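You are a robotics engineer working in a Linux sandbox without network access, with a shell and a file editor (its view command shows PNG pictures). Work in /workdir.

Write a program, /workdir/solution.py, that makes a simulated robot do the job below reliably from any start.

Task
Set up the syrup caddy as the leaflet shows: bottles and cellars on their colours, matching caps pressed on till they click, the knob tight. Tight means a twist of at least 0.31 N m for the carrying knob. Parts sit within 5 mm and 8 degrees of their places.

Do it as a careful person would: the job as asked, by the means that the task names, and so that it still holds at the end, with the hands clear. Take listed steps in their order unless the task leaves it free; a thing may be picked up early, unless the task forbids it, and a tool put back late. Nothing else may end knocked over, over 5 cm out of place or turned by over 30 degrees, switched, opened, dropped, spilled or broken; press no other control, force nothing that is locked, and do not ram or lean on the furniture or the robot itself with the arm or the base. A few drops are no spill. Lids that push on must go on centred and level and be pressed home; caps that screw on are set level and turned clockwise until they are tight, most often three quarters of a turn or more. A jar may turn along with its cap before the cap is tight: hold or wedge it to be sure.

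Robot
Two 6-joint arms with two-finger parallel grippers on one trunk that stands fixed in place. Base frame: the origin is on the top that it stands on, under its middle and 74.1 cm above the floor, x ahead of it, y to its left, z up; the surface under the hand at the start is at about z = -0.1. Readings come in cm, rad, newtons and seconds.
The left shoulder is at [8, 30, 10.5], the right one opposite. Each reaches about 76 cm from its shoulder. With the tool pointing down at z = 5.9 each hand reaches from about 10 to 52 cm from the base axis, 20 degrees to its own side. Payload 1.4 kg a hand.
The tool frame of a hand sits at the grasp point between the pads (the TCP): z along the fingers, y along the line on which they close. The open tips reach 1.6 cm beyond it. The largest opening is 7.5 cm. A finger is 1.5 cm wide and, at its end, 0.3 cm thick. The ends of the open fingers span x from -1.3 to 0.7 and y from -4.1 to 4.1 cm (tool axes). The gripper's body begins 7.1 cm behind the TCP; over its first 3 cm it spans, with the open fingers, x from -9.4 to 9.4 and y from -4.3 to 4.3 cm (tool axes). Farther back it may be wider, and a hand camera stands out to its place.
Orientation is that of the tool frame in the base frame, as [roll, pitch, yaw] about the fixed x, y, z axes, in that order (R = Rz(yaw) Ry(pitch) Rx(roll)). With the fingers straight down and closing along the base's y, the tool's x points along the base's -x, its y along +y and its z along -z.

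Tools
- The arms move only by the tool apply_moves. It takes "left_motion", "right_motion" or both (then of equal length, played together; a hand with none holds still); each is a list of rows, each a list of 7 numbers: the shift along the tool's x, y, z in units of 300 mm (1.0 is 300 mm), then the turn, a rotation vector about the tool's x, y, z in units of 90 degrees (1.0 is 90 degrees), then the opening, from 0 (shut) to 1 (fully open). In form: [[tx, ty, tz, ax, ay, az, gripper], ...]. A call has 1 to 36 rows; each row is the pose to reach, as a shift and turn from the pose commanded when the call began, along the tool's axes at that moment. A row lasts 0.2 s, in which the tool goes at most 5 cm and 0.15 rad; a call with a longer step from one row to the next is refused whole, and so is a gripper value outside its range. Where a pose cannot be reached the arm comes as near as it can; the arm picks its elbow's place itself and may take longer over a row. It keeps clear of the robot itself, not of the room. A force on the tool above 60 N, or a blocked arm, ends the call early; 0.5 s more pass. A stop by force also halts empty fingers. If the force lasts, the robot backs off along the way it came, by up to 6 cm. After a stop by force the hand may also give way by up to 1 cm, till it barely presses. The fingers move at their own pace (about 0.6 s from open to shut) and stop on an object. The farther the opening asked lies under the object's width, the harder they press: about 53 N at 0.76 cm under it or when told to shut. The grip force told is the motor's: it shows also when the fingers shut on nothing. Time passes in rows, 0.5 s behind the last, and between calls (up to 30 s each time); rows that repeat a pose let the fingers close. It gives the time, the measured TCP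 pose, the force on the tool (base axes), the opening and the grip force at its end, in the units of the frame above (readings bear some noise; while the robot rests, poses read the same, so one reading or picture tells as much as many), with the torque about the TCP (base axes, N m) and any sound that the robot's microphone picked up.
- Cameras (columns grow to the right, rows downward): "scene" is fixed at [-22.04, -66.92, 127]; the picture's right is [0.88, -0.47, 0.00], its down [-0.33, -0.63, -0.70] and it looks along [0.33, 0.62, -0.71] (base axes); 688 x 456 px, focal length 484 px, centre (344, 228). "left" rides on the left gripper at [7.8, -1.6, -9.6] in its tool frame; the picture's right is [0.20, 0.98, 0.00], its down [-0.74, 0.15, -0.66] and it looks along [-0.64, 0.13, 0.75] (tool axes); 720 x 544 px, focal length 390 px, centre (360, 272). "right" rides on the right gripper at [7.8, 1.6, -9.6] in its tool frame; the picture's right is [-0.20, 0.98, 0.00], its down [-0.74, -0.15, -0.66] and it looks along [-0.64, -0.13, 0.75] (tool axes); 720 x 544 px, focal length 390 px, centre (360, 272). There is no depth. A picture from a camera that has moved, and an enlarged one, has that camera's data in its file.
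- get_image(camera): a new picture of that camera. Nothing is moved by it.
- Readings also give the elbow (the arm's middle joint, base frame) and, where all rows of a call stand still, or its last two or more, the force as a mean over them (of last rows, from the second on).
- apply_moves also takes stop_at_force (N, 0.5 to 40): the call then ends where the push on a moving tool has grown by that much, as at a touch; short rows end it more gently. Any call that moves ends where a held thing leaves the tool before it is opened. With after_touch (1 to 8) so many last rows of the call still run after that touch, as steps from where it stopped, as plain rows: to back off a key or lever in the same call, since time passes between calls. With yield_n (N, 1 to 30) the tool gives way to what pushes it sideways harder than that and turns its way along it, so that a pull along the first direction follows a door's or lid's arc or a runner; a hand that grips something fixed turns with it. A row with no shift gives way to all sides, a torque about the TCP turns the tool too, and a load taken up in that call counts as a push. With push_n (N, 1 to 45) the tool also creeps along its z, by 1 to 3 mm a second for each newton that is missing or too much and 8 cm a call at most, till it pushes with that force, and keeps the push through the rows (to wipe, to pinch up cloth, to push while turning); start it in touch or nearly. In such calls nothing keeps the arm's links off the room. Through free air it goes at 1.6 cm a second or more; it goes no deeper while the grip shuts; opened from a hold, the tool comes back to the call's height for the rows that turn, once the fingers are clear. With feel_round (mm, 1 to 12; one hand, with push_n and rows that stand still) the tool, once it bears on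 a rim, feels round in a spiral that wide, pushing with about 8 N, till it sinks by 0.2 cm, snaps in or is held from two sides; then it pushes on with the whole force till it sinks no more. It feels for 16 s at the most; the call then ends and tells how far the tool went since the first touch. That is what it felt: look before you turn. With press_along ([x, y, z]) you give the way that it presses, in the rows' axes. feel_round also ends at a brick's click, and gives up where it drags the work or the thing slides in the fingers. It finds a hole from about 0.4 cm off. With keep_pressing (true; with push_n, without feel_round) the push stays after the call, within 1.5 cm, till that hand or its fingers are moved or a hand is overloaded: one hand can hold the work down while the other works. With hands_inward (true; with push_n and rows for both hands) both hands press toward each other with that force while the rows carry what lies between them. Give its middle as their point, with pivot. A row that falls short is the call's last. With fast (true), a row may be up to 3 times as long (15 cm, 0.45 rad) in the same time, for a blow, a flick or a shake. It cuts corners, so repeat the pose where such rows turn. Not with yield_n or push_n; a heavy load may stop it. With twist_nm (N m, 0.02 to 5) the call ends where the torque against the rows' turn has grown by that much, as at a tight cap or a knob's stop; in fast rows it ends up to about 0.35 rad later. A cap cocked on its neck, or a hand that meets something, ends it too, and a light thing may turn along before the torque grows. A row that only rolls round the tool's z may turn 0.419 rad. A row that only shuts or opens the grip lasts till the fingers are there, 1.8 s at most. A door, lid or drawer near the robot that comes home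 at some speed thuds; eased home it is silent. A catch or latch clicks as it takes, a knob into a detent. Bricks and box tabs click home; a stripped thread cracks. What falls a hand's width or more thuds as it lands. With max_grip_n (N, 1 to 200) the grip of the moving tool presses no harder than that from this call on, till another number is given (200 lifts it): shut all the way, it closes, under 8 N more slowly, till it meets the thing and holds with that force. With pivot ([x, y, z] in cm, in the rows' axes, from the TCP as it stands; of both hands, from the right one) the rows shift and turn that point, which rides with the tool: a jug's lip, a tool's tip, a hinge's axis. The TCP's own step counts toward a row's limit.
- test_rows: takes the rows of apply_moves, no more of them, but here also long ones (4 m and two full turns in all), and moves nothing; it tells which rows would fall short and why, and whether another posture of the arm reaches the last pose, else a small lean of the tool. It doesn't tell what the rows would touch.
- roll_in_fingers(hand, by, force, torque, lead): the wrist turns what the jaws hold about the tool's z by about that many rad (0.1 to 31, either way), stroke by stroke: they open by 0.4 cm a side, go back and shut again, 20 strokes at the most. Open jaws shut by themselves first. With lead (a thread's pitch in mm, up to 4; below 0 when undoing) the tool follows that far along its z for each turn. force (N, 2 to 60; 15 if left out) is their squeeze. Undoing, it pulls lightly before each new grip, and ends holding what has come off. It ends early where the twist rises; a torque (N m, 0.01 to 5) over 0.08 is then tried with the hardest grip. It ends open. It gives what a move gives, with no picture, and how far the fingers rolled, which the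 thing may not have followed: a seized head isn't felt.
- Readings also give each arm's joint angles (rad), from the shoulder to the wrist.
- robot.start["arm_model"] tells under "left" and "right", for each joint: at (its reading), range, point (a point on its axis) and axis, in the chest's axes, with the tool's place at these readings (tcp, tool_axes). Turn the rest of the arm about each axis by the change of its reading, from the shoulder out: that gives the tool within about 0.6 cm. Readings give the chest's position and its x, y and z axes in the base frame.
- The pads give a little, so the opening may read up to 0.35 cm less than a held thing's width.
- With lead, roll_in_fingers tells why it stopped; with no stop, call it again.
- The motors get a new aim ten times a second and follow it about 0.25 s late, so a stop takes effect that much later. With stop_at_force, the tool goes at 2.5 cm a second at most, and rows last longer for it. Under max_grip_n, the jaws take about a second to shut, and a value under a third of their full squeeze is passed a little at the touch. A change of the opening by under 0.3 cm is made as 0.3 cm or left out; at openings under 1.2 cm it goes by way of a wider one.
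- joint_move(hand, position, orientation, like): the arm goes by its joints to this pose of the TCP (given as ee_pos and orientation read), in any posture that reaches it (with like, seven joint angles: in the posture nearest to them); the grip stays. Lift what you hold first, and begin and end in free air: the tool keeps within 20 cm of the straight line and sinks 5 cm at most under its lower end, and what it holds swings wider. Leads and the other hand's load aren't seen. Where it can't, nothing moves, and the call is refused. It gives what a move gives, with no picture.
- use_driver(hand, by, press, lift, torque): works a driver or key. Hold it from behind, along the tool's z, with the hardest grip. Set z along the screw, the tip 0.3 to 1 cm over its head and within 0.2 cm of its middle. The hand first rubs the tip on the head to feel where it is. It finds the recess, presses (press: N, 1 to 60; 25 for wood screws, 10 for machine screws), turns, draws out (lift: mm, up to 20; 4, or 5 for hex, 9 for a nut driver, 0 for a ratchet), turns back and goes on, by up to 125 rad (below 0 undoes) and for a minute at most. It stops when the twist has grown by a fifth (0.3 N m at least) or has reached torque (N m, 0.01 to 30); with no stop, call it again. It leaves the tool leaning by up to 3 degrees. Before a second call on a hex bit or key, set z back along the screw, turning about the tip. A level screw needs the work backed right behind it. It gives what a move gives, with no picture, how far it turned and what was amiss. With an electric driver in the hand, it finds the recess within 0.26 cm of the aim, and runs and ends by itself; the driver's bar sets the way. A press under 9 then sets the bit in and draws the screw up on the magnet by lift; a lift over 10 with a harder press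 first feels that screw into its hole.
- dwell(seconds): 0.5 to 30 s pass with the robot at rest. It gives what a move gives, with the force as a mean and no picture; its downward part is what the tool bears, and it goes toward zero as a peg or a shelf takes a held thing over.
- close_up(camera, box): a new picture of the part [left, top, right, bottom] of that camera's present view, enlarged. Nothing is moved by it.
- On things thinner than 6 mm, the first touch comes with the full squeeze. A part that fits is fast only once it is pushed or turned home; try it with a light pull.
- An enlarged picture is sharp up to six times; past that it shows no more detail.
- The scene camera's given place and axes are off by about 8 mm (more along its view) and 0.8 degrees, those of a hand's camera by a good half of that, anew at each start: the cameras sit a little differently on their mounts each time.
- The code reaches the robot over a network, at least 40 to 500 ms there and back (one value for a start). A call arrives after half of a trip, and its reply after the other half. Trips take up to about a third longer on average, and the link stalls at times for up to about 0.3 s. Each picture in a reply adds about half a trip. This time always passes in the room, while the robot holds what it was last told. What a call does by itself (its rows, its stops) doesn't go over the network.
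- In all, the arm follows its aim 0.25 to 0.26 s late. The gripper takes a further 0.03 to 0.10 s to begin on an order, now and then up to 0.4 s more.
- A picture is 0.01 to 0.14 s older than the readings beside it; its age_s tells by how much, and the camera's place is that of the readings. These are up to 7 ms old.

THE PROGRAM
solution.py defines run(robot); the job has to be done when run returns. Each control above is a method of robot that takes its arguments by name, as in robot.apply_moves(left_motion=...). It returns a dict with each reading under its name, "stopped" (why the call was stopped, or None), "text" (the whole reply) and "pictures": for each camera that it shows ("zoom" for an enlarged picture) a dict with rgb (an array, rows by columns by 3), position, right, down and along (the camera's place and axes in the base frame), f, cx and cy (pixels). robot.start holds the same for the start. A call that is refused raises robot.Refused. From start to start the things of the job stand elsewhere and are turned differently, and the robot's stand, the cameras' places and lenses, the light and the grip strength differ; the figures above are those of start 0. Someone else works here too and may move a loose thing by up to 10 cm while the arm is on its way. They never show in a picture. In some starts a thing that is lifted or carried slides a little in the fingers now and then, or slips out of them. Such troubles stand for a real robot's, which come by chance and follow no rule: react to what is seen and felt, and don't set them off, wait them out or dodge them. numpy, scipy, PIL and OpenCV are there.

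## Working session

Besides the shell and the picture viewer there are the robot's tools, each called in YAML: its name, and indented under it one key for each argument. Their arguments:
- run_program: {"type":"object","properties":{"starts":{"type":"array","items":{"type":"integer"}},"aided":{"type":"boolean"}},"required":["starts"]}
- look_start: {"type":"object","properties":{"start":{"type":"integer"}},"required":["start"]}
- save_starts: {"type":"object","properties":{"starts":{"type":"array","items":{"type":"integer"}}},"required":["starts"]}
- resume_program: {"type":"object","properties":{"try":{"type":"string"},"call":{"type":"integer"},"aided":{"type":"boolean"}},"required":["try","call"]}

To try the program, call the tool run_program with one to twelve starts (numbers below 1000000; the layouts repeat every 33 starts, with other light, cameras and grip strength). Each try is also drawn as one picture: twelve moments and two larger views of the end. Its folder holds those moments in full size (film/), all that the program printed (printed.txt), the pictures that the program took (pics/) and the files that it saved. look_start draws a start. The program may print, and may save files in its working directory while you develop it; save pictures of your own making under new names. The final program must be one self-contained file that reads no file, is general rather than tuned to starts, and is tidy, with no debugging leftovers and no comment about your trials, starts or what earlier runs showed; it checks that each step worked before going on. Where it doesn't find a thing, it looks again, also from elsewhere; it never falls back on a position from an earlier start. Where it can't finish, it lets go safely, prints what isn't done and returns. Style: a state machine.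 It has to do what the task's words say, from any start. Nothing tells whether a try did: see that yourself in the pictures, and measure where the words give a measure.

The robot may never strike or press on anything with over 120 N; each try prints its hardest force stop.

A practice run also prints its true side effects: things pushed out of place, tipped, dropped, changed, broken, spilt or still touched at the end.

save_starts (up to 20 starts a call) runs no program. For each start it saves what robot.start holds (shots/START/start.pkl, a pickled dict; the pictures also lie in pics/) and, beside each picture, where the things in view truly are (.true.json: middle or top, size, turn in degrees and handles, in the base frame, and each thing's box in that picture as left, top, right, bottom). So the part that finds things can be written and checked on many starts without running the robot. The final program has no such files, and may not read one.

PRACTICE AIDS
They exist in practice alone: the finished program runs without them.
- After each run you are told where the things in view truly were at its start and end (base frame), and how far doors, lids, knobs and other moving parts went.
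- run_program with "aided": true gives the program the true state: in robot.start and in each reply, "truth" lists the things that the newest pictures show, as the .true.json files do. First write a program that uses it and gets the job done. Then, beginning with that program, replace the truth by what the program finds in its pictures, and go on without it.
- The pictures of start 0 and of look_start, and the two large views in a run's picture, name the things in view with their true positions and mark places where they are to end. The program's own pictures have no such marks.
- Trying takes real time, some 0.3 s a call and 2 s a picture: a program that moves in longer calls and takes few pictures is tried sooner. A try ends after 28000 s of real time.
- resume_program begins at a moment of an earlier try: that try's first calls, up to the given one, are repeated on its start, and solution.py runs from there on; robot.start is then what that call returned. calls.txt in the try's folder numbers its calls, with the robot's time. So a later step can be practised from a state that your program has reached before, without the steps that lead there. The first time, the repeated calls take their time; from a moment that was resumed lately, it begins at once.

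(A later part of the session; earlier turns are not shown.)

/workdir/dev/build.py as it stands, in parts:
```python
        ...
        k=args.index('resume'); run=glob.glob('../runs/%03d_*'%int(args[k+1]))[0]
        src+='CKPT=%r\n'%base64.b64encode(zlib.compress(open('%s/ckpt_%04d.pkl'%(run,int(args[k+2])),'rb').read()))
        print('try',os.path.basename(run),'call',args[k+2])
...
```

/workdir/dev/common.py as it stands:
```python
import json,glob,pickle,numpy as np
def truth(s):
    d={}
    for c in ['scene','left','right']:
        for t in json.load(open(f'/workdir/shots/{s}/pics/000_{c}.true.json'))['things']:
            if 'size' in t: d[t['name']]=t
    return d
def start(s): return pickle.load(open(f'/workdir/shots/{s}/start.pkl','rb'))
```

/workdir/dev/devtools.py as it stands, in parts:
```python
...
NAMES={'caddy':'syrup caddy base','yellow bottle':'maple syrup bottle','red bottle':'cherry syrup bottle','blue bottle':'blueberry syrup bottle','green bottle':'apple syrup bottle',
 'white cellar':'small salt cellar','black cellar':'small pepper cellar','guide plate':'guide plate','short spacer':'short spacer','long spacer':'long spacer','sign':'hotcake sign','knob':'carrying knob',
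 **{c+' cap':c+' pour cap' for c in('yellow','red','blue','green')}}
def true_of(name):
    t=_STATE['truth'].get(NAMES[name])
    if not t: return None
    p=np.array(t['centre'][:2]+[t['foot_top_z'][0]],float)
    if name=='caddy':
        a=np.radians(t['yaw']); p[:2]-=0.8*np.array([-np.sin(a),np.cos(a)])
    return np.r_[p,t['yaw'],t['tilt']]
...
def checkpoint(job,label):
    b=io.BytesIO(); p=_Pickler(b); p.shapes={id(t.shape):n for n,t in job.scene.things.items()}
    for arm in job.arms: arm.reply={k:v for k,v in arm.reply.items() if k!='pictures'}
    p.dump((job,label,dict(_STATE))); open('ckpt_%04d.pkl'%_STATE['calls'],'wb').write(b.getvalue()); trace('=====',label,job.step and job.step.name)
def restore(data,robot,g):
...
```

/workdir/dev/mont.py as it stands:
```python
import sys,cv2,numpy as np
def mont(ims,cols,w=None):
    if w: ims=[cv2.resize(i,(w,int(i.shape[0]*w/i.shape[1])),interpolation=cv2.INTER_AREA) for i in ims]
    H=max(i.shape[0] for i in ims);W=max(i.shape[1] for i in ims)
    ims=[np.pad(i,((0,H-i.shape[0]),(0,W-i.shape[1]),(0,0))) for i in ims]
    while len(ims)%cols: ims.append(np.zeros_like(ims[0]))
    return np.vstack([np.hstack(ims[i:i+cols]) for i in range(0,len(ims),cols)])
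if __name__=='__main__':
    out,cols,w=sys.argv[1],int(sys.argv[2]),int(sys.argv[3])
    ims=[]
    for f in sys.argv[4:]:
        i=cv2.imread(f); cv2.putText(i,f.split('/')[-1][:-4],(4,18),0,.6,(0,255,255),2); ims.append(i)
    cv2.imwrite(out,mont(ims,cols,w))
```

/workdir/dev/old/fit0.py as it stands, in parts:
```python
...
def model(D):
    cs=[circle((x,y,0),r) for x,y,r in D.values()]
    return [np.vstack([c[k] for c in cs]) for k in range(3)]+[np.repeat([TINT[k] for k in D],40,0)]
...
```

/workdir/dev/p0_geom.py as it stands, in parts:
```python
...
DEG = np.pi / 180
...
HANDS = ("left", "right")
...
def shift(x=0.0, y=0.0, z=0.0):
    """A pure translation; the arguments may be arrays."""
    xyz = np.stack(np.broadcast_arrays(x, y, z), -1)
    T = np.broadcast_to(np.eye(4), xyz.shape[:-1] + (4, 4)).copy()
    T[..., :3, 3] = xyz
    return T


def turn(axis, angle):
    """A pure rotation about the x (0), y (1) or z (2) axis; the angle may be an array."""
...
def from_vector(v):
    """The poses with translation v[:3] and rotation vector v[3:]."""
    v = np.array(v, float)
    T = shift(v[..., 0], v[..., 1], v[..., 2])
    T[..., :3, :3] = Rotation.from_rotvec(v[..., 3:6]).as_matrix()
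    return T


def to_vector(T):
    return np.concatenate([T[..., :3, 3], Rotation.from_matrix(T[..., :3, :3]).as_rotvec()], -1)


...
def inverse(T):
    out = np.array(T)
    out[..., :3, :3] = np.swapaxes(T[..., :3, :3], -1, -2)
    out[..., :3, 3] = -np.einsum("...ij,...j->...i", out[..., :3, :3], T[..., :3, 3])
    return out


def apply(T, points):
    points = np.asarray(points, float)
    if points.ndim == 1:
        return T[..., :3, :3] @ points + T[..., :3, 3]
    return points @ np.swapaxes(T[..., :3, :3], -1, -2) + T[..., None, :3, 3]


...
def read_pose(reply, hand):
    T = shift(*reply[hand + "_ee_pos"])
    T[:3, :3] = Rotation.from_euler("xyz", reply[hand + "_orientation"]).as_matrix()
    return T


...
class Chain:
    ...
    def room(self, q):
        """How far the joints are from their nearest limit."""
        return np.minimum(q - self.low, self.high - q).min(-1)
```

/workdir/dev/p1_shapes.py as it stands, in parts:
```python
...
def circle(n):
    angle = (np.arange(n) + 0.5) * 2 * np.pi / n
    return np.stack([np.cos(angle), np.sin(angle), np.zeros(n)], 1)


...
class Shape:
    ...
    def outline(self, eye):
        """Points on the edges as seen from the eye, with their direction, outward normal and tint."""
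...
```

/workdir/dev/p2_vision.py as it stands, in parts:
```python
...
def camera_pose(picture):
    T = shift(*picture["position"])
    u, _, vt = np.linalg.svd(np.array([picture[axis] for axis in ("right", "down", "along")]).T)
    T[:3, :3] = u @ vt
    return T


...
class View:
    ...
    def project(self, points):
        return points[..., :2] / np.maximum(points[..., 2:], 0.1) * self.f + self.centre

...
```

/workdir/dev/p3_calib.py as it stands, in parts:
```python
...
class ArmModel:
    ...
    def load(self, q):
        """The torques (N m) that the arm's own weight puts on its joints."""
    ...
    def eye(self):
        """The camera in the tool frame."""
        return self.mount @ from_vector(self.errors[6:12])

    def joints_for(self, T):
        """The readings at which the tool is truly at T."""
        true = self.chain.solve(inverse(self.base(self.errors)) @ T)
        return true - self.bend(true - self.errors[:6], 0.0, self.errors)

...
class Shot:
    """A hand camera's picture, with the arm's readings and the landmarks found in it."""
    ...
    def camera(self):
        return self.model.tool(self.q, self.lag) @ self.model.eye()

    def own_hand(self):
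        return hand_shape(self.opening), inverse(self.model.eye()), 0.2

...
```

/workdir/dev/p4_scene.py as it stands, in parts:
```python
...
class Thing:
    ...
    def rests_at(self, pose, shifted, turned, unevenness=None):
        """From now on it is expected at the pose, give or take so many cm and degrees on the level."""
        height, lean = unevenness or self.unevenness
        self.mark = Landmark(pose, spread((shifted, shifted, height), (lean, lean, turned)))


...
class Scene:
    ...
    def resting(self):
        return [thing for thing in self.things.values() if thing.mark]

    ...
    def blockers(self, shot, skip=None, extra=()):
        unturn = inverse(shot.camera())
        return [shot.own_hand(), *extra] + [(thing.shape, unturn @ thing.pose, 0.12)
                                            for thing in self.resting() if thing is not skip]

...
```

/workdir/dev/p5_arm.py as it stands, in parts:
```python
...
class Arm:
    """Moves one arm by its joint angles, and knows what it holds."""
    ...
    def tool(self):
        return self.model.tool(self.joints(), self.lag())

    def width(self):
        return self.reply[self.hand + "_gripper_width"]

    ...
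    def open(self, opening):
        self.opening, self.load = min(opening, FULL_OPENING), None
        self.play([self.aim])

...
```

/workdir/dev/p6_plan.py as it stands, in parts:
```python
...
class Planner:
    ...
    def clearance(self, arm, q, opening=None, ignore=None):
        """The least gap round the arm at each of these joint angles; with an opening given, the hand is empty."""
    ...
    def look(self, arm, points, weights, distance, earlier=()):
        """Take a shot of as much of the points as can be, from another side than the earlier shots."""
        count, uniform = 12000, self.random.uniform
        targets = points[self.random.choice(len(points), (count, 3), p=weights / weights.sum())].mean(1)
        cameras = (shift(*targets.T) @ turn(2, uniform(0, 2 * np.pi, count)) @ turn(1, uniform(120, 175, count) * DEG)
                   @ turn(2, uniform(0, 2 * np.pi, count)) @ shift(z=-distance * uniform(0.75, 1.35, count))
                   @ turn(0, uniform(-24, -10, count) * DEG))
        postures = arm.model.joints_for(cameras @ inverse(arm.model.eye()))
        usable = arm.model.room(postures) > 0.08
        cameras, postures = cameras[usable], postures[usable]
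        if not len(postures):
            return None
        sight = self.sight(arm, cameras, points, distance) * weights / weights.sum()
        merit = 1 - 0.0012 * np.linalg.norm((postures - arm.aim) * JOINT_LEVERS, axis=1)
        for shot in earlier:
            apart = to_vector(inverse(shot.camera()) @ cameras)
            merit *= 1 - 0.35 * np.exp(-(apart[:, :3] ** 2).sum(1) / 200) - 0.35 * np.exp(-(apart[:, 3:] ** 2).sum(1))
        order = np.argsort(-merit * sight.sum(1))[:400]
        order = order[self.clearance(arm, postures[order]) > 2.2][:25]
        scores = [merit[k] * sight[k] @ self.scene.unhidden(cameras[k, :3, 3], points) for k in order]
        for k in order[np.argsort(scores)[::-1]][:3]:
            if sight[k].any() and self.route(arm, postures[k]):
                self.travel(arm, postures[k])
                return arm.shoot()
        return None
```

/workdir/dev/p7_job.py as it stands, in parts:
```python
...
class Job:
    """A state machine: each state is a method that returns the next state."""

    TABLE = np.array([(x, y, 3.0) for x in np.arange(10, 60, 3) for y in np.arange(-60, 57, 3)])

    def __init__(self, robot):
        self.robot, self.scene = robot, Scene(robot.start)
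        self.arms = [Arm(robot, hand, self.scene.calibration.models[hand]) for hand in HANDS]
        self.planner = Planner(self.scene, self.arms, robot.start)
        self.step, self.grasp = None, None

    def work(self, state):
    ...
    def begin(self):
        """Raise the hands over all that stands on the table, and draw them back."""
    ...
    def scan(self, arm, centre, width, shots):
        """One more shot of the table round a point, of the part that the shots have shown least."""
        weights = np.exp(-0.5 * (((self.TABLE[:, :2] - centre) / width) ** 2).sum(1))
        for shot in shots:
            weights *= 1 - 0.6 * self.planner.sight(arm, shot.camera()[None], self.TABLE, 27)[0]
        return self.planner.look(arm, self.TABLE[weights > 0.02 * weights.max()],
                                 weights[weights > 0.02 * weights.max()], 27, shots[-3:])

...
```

```bash
cd /workdir/dev; cat > mock.py <<'EOF'
"""Offline helpers: a kinematic stand-in for the robot, and loading of saved shots."""
import devtools,builtins,pickle,glob,time
builtins.STOP='-'
from p7_job import *
import p7_job
from common import *
from devtools import NAMES
builtins.checkpoint=lambda job,label: None
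class Mock:
    class Refused(Exception): pass
    def __init__(s,n):
        s.start=start(n); s.cmd={h:read_pose(s.start,h) for h in HANDS}; s.r={k:v for k,v in s.start.items() if k!='pictures'}; s.r['text']=''; s.rows=0; s.calls=0
        s.mount={h:inverse(s.cmd[h])@camera_pose(s.start['pictures'][h]) for h in HANDS}; s.held={h:0 for h in HANDS}
    def reply(s):
        for h in HANDS:
            s.r[h+'_ee_pos']=s.cmd[h][:3,3].tolist(); s.r[h+'_orientation']=Rotation.from_matrix(s.cmd[h][:3,:3]).as_euler('xyz').tolist()
        s.calls+=1; s.r['t']=s.rows*.2+s.calls*.65; return dict(s.r)
    def apply_moves(s,**kw):
        for h in HANDS:
            if h+'_motion' in kw:
                R=np.array(kw[h+'_motion']); assert 1<=len(R)<=36; T=s.cmd[h]@from_vector(R[:,:6]*Arm.ROW_UNITS); A=np.concatenate([s.cmd[h][None],T]); D=to_vector(inverse(A[:-1])@A[1:])
                assert np.linalg.norm(D[:,:3],axis=1).max()<5 and np.linalg.norm(D[:,3:],axis=1).max()<.15,(np.linalg.norm(D[:,3:],axis=1).max())
                s.cmd[h]=T[-1]; s.rows+=len(R); s.r[h+'_gripper_width']=max(R[-1,6]*7.5,s.held[h])
        return s.reply()
    def joint_move(s,hand,position,orientation,like): 
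        s.cmd[hand]=read_pose({hand+'_ee_pos':position,hand+'_orientation':orientation},hand); return s.reply()
    def get_image(s,camera):
        C=s.cmd[camera]@s.mount[camera]
        return {'pictures':{camera:dict(s.start['pictures'][camera],position=C[:3,3],right=C[:3,0],down=C[:3,1],along=C[:3,2])}}
def oracle(job,n):
    devtools._STATE['truth']=truth(n)
    for name,t in job.scene.things.items():
        p=true_of(name)
        if p is not None: t.rests_at(shift(p[0],p[1],t.rest)@turn(2,p[3]*DEG),.1,1)
def rundir(run): return glob.glob('/workdir/runs/%03d_*'%run)[0]
def load_job(run,call):
    return devtools.restore(open('%s/ckpt_%04d.pkl'%(rundir(run),call),'rb').read(),None,vars(p7_job))
def load_raw(run,n):
    d=pickle.load(open('%s/shot_%03d.pkl'%(rundir(run),n),'rb')); d['pic']['rgb']=cv2.imdecode(d['pic']['rgb'],1); return d
def load_shot(run,n,scene):
    d=load_raw(run,n); s=Shot(d['pic'],scene.calibration.models[d['hand']],d['aim'],d['width']); s.raw=d; devtools._STATE['truth']=d['truth']; return s
def draw(shot,items,scale=2,blockers=None):
    im=cv2.resize(shot.view.rgb[...,::-1].copy(),None,fx=scale,fy=scale,interpolation=cv2.INTER_CUBIC)
    for shape,pose,col,bl in items:
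        rows=shot.view.outline(shape,pose,bl)
        for u in (shot.view.project(apply(pose,rows[:,:3]))+.5)*scale-.5: cv2.circle(im,tuple(np.round(u*16).astype(int)),18,col,-1,cv2.LINE_AA,4)
    return im
def draw_scene(shot,scene,scale=2,extra=()):
    U=inverse(shot.camera()@shot.slip)
    return draw(shot,[(t.shape,U@t.pose,(255,0,255),scene.blockers(shot,t,[(e[0],e[1],0) for e in extra])) for t in scene.resting()]+[(e[0],e[1],(0,255,255),[shot.own_hand()]) for e in extra],scale)
EOF
cat > t1.py <<'EOF'
from mock import *
r=Mock(12); j=Job(r); j.begin()
for a in j.arms: print(a.aim,a.tool()[:3,3],j.planner.clearance(a,a.aim))
a=j.arms[0]; P=j.planner
oc=P.clearance
def c(*x,**k):
    t=time.time(); g=oc(*x,**k); print('clear',np.shape(g),np.sort(np.ravel(g))[::-1][:5],(g>2.2).sum(),round(time.time()-t,3)); return g
P.clearance=c
os=P.sight
def s(*x):
    g=os(*x); print('sight',g.shape,g.mean(1).max()); return g
P.sight=s
print(j.scan(a,(30,0),(8,11),[]))
EOF
python t1.py
```

```text
[ 0.17 -0.44  1.74  1.4  -0.   -0.  ] [24.23 33.27 23.17] 4.0
[-0.35 -0.44  1.74  1.4   0.    0.  ] [ 23.38 -36.45  23.16] 3.676664151233936
sight (1990, 243) 0.3427204249024662
clear (400,) [2.1  1.69 1.6  1.45 1.11] 0 0.045
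None
```

```bash
cd /workdir/dev; python - <<'EOF'
p='p6_plan.py'; s=open(p).read()
s=s.replace("""        usable = arm.model.room(postures) > 0.08
        cameras, postures = cameras[usable], postures[usable]
""","""        usable = np.flatnonzero(arm.model.room(postures) > 0.08)[:1500]
        usable = usable[self.clearance(arm, postures[usable]) > 2.2]
        cameras, postures = cameras[usable], postures[usable]
""")
s=s.replace("""[:400]
        order = order[self.clearance(arm, postures[order]) > 2.2][:25]
""","""[:25]
""")
open(p,'w').write(s)
EOF
cat >> t1.py <<'EOF'
sh=[]
for k in range(5):
    sh.append(j.scan(a,(30,0),(8,11),sh)); C=sh[-1].camera(); print(C[:3,3],C[:3,2],a.aim,a.tool()[:3,3])
EOF
mkdir -p /tmp/o; cd /tmp/o; PYTHONPATH=/workdir/dev python /workdir/dev/t1.py | grep -v "clear (.,)\|clear (..,)"
```

```text
Traceback (most recent call last):
  File "/workdir/dev/t1.py", line 1, in <module>
    from mock import *
  File "/workdir/dev/mock.py", line 2, in <module>
    import devtools,builtins,pickle,glob,time
  File "/workdir/dev/devtools.py", line 3, in <module>
    import numpy as np, cv2
ModuleNotFoundError: No module named 'cv2'
```

```bash
cd /tmp/o; python /workdir/dev/t1.py | grep -v "clear (.,)\|clear (..,)"
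```

```text
[ 0.17 -0.44  1.74  1.4  -0.   -0.  ] [24.23 33.27 23.17] 4.0
[-0.35 -0.44  1.74  1.4   0.    0.  ] [ 23.38 -36.45  23.16] 3.676664151233936
clear (1500,) [4. 4. 4. 4. 4.] 65 0.229
sight (65, 243) 0.3087283373922927
[0|12|1] shot 1 left
<p3_calib.Shot object at 0x7fbb7b360050>
clear (1500,) [4. 4. 4. 4. 4.] 55 0.19
sight (55, 243) 0.3127182756822858
[0|15|1] shot 2 left
[12.35  2.72 32.18] [ 0.73 -0.01 -0.68] [-0.89  0.02  1.4   1.39  0.08 -1.02] [21.37  2.47 23.39]
sight (1, 663) 0.11723909649511305
clear (1500,) [4. 4. 4. 4. 4.] 63 0.174
sight (63, 260) 0.29322282820664264
[0|22|1] shot 3 left
[29.96 -0.46 33.02] [-0.24 -0.22 -0.95] [-1.26  0.17  1.46  1.25 -0.4   1.93] [27.27 -3.19 21.01]
sight (1, 663) 0.11723909649511305
sight (1, 663) 0.11584782806586832
clear (1500,) [4. 4. 4. 4. 4.] 61 0.175
sight (61, 262) 0.2864496233635618
[0|26|2] shot 4 left
[28.62 17.34 30.11] [ 0.16 -0.75 -0.64] [-0.86  0.15  1.3   1.43 -0.06  0.92] [30.63  8.03 21.86]
sight (1, 663) 0.11723909649511305
sight (1, 663) 0.11584782806586832
sight (1, 663) 0.10826554879063804
clear (1500,) [4. 4. 4. 4. 4.] 58 0.171
sight (58, 284) 0.27074074299234996
[0|31|2] shot 5 left
[ 18.18 -15.76  32.26] [ 0.6   0.31 -0.74] [-1.06  0.49  0.85  1.43 -0.07 -1.75] [ 25.59 -12.12  22.74]
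sight (1, 663) 0.11723909649511305
sight (1, 663) 0.11584782806586832
sight (1, 663) 0.10826554879063804
sight (1, 663) 0.11069876374030081
clear (1500,) [4. 4. 4. 4. 4.] 61 0.169
sight (61, 282) 0.27861090650194203
[0|35|2] shot 6 left
[ 6.73 14.4  27.54] [ 0.82 -0.27 -0.5 ] [-1.06 -0.25  1.69  1.41 -0.18 -0.56] [16.97 10.98 21.04]
```

```bash
cd /workdir/dev; python - <<'EOF'
p='p6_plan.py'; s=open(p).read()
s=s.replace("""        postures = arm.model.joints_for(cameras @ inverse(arm.model.eye()))
        usable = np.flatnonzero(arm.model.room(postures) > 0.08)[:1500]
        usable = usable[self.clearance(arm, postures[usable]) > 2.2]
        cameras, postures = cameras[usable], postures[usable]
        if not len(postures):
            return None
""","""        tools = cameras @ inverse(arm.model.eye())
        within = (tools[:, :, 3] @ self.walls.T).min(1) > 3
        cameras, postures = cameras[within], arm.model.joints_for(tools[within])
        usable = np.flatnonzero(arm.model.room(postures) > 0.06)[:800]
        usable = usable[self.clearance(arm, postures[usable]) > 2.2]
        if not len(usable):
            return None
        cameras, postures = cameras[usable], postures[usable]
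""").replace("12000, self","30000, self").replace("uniform(0.75, 1.35, count)","uniform(0.8, 1.45, count)")
open(p,'w').write(s)
EOF
cd /tmp/o; python /workdir/dev/t1.py | grep -v "clear (.,)\|clear (..,)\|sight (1," | tail -8; python /workdir/dev/build.py dev
```

```text
clear (773,) [4. 4. 4. 4. 4.] 340 0.075
sight (340, 279) 0.2754964302418519
[0|28|2] shot 5 left
[24.4  24.86 29.31] [ 0.23 -0.75 -0.62] [-0.69 -0.08  1.55  1.46  0.03  0.87] [27.28 15.65 21.21]
clear (795,) [4. 4. 4. 4. 4.] 282 0.075
sight (282, 297) 0.2714290003369794
[0|32|2] shot 6 left
[10.37 11.04 33.78] [ 0.64 -0.17 -0.75] [-0.7  -0.18  1.59  1.46  0.32 -0.76] [18.21  8.76 24.18]
1508 lines
```

run_program:
  starts: [12]
  aided: true

```text
start 12: the program ran to its end; ended at 130 s after 55 calls; force stops 0; side effects: none; picture: runs/011_start12/film.png
truly, at the start (base frame, cm): syrup caddy base middle [30.6, 4.5, 7.2], turned -90.0 degrees; maple syrup bottle middle [48.2, 21.4, 5.1], turned -92.0 degrees; cherry syrup bottle middle [48.7, 35.4, 5.1], turned -92.0 degrees; blueberry syrup bottle middle [48.5, 28.4, 5.1], turned -92.0 degrees; apple syrup bottle middle [28.0, 24.8, 5.1], turned -137.0 degrees; small salt cellar middle [31.0, 31.1, 4.0], turned -76.0 degrees; small pepper cellar middle [28.5, 37.7, 4.0], turned 67.0 degrees; guide plate middle [44.6, -20.5, 2.8], turned -92.0 degrees; short spacer middle [28.9, -14.1, 1.6], turned -176.0 degrees; long spacer middle [26.6, -18.3, 3.4], turned -17.0 degrees; hotcake sign middle [27.2, -24.5, 4.1], turned -92.0 degrees; yellow pour cap middle [36.7, 35.8, 2.0], turned -92.0 degrees; red pour cap middle [34.9, 22.6, 2.0], turned 39.0 degrees; blue pour cap middle [36.5, 28.8, 2.0], turned -92.0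 degrees; green pour cap middle [42.3, 24.6, 2.0], turned -92.0 degrees; carrying knob middle [33.1, -26.7, 2.3], turned -92.0 degrees
truly, at the end (base frame, cm): syrup caddy base middle [30.6, 4.5, 7.2], turned -90.0 degrees; maple syrup bottle middle [48.2, 21.4, 5.1], turned -92.0 degrees; cherry syrup bottle middle [48.7, 35.4, 5.1], turned -92.0 degrees; blueberry syrup bottle middle [48.5, 28.4, 5.1], turned -92.0 degrees; apple syrup bottle middle [28.0, 24.8, 5.1], turned -137.0 degrees; small salt cellar middle [31.0, 31.1, 4.0], turned -76.0 degrees; small pepper cellar middle [28.5, 37.7, 4.0], turned 67.0 degrees; guide plate middle [44.6, -20.5, 2.8], turned -92.0 degrees; short spacer middle [28.9, -14.1, 1.6], turned -176.0 degrees; long spacer middle [26.6, -18.3, 3.4], turned -17.0 degrees; hotcake sign middle [27.2, -24.5, 4.1], turned -92.0 degrees; yellow pour cap middle [36.7, 35.8, 2.0], turned -92.0 degrees; red pour cap middle [34.9, 22.6, 2.0], turned 39.0 degrees; blue pour cap middle [36.5, 28.8, 2.0], turned -92.0 degrees; green pour cap middle [42.3, 24.6, 2.0], turned -92.0 degrees; carrying knob middle [33.1, -26.7, 2.3], turned -92.0 degrees
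```

```bash
cd /workdir/runs/011_start12; cut -c1-220 trace.txt
```

```text
[0|0|0] ===== begin None
[6|9|0] ===== calibrate None
[8|12|1] shot 1 left
[8|12|1] sight caddy 0.88 248
[8|12|1] new caddy mark [29.7   4.96  0.35]
[11|20|2] shot 2 left
[11|20|2] sight caddy 0.95 269
[13|25|2] shot 3 left
[13|25|3] sight caddy 0.91 264
[15|31|3] shot 4 left
[15|31|4] sight caddy 0.96 270
[17|35|4] shot 5 left
[17|35|4] sight caddy 0.84 262
[19|39|5] shot 6 left
[22|48|5] shot 7 left
[24|53|5] shot 8 left
[26|56|5] shot 9 left
[28|63|5] shot 10 left
[32|74|5] shot 11 right
[32|74|6] sight caddy 0.87 260
[35|82|6] shot 12 right
[35|82|7] sight caddy 0.91 256
[37|86|7] shot 13 right
[37|86|8] sight caddy 0.81 261
[39|92|8] shot 14 right
[39|92|9] sight caddy 0.86 268
[41|98|9] shot 15 right
[41|98|10] sight caddy 0.83 264
[43|101|10] shot 16 right
[46|108|10] shot 17 right
[48|113|10] shot 18 right
[51|120|10] shot 19 right
[53|124|10] shot 20 right
[55|130|10] ===== survey None
[55|130|14] find guide plate [(np.float64(0.86), [43.7, -20.6]), (np.float64(0.25), [40.5, -16.5]), (np.float64(0.33), [50.0, -20.8]), (np.float64(0.19), [31.7, 29.9]), (np.float64(0.26), [40.2, -24.4])]
[55|130|16] find red cap [(np.float64(0.82), [34.3, 22.7]), (np.float64(0.35), [32.0, -26.8]), (np.float64(0.17), [33.0, 45.8]), (np.float64(0.17), [36.9, 51.8]), (np.float64(0.14), [33.1, 44.6])]
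[55|130|17] find yellow cap [(np.float64(0.77), [36.3, 35.9]), (np.float64(0.16), [35.7, 34.6]), (0.0, [58.8, -19.9]), (0.0, [57.0, -19.6]), (0.0, [60.4, -20.3])]
[55|130|18] find green cap [(np.float64(0.7), [41.9, 24.6]), (np.float64(0.19), [41.1, 23.6]), (np.float64(0.19), [40.9, 24.5]), (np.float64(0.2), [41.9, 24.7]), (np.float64(0.13), [42.6, 23.7])]
[55|130|20] find blue cap [(np.float64(0.72), [36.0, 28.9]), (np.float64(0.2), [35.6, 27.9]), (np.float64(0.23), [36.2, 29.1]), (np.float64(0.16), [35.2, 28.1]), (np.float64(0.12), [36.9, 29.7])]
[55|130|22] find red bottle [(np.float64(0.65), [48.4, 35.4]), (np.float64(0.12), [31.6, -26.6]), (0.0, [55.8, 5.4]), (0.0, [31.8, -28.4]), (np.float64(0.12), [33.5, 42.6])]
[55|130|24] find yellow bottle [(np.float64(0.74), [47.9, 21.4]), (0.0, [53.9, -5.1]), (0.0, [38.8, -41.9]), (0.0, [39.3, -43.6]), (np.float64(0.15), [47.7, 21.4])]
[55|130|25] find green bottle [(np.float64(0.46), [27.5, 25.1]), (0.0, [19.0, -39.6]), (0.0, [55.4, -10.7]), (0.0, [21.8, -38.1]), (0.0, [22.8, -36.9])]
[55|130|27] find blue bottle [(np.float64(0.74), [48.2, 28.4]), (0.0, [55.6, -5.3]), (np.float64(0.11), [48.3, 28.8]), (0.0, [49.3, 26.8]), (0.0, [27.4, 24.8])]
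[55|130|29] find knob [(np.float64(0.83), [32.1, -26.6]), (np.float64(0.18), [29.0, 48.5]), (np.float64(0.17), [32.5, 43.6]), (np.float64(0.18), [35.6, 53.4]), (np.float64(0.16), [32.2, 51.3])]
[55|130|30] find sign [(np.float64(0.15), [45.7, 34.9]), (0.0, [38.3, 54.4]), (np.float64(0.22), [45.4, 36.8]), (np.float64(0.14), [46.9, 32.8]), (0.0, [36.6, 54.7])]
[55|130|32] find short spacer [(np.float64(0.77), [28.1, -14.0]), (np.float64(0.29), [53.3, -10.9]), (np.float64(0.21), [53.6, -5.5]), (np.float64(0.17), [52.8, -8.2]), (np.float64(0.17), [36.2, 54.1])]
[55|130|35] find long spacer [(np.float64(0.74), [25.7, -18.2]), (np.float64(0.25), [54.0, -11.4]), (np.float64(0.15), [51.3, -7.8]), (np.float64(0.23), [54.9, -8.8]), (np.float64(0.23), [54.3, -5.8])]
[55|130|38] find black cellar [(np.float64(0.66), [28.0, 37.9]), (np.float64(0.59), [30.4, 31.2]), (np.float64(0.23), [53.5, -11.3]), (np.float64(0.27), [26.7, 25.2]), (np.float64(0.27), [56.1, 8.4])]
[55|130|39] find white cellar [(np.float64(0.59), [30.4, 31.2]), (np.float64(0.23), [53.5, -11.3]), (np.float64(0.27), [26.7, 25.2]), (np.float64(0.27), [56.1, 8.4]), (np.float64(0.22), [33.1, 41.6])]
[55|130|39] cellars [np.float32(83.50002), np.float32(112.84983)]
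[55|130|42] caddy [ 29.11   4.61   1.21 -90.66] [ 29.8   4.5  -0.1 -90.    0. ]
[55|130|42] guide plate [ 43.71 -20.57   1.27  87.59] [ 44.6 -20.5   1.2 -92.    0. ]
[55|130|42] red cap [34.35 22.71  0.4  -0.01] [34.9 22.6  0.3 39.   0. ]
[55|130|42] yellow cap [36.31 35.9   0.37 -0.01] [ 36.7  35.8   0.3 -92.    0. ]
[55|130|42] green cap [41.86 24.6   0.37 -0.01] [ 42.3  24.6   0.3 -92.    0. ]
[55|130|42] blue cap [36.02 28.87  0.38  0.13] [ 36.5  28.8   0.3 -92.    0. ]
[55|130|42] red bottle [48.42 35.42  0.39 -0.37] [ 48.7  35.4   0.3 -92.    0. ]
[55|130|42] yellow bottle [47.79 21.34  0.44  0.15] [ 48.2  21.4   0.3 -92.    0. ]
[55|130|42] green bottle None [  28.    24.8    0.3 -137.     0. ]
[55|130|42] blue bottle [48.1  28.4   0.41 -0.09] [ 48.5  28.4   0.3 -92.    0. ]
[55|130|42] knob [ 32.15 -26.59   0.41  -0.3 ] [ 33.1 -26.7   0.3 -92.    0. ]
[55|130|42] sign None [ 27.2 -24.5   0.3 -92.    0. ]
[55|130|42] short spacer [ 28.07 -13.99   0.39   0.64] [  28.9  -14.1    0.3 -176.     0. ]
[55|130|42] long spacer [ 25.69 -18.21   0.4   -0.07] [ 26.6 -18.3   0.3 -17.    0. ]
[55|130|42] black cellar [28.07 37.95  0.39 -0.41] [28.5 37.7  0.3 67.   0. ]
[55|130|42] white cellar [30.48 31.2   0.42 -0.09] [ 31.   31.1   0.3 -76.    0. ]
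```

```bash
cd /workdir/dev; cat > show.py <<'EOF'
"""show.py RUN cols width n1 n2 ... : montage of raw shots"""
from mock import *
from mont import mont
import sys
run,cols,w=map(int,sys.argv[1:4]); ims=[]
for n in map(int,sys.argv[4:]):
    im=load_raw(run,n)['pic']['rgb'][...,::-1].copy(); cv2.putText(im,str(n),(6,530),0,1.2,(0,255,255),3); ims.append(im)
cv2.imwrite('/workdir/pics/m.png',mont(ims,cols,w))
EOF
python show.py 11 4 400 1 2 6 7 8 9 10 16 17 18 19 20
```

```text
(no output)
```

View /workdir/pics/m.png

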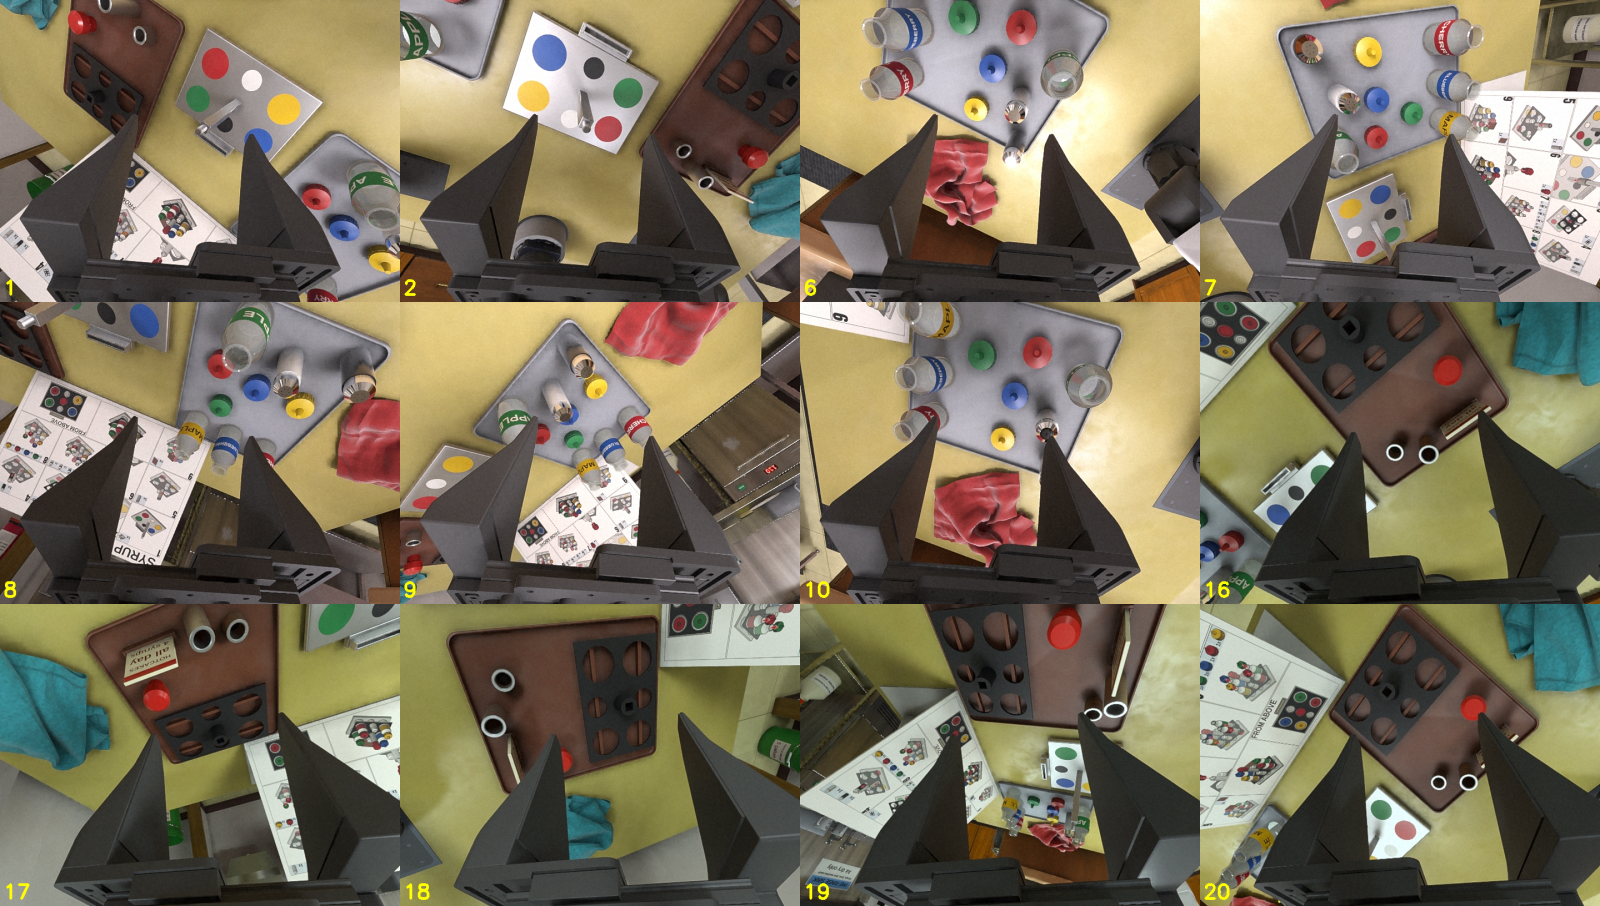

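```bash
cd /workdir/dev; sed -i 's/(x, y, 3.0) for x/(x, y, 4.5) for x/' p7_job.py; python build.py dev stop=survey
```

```text
1508 lines
```

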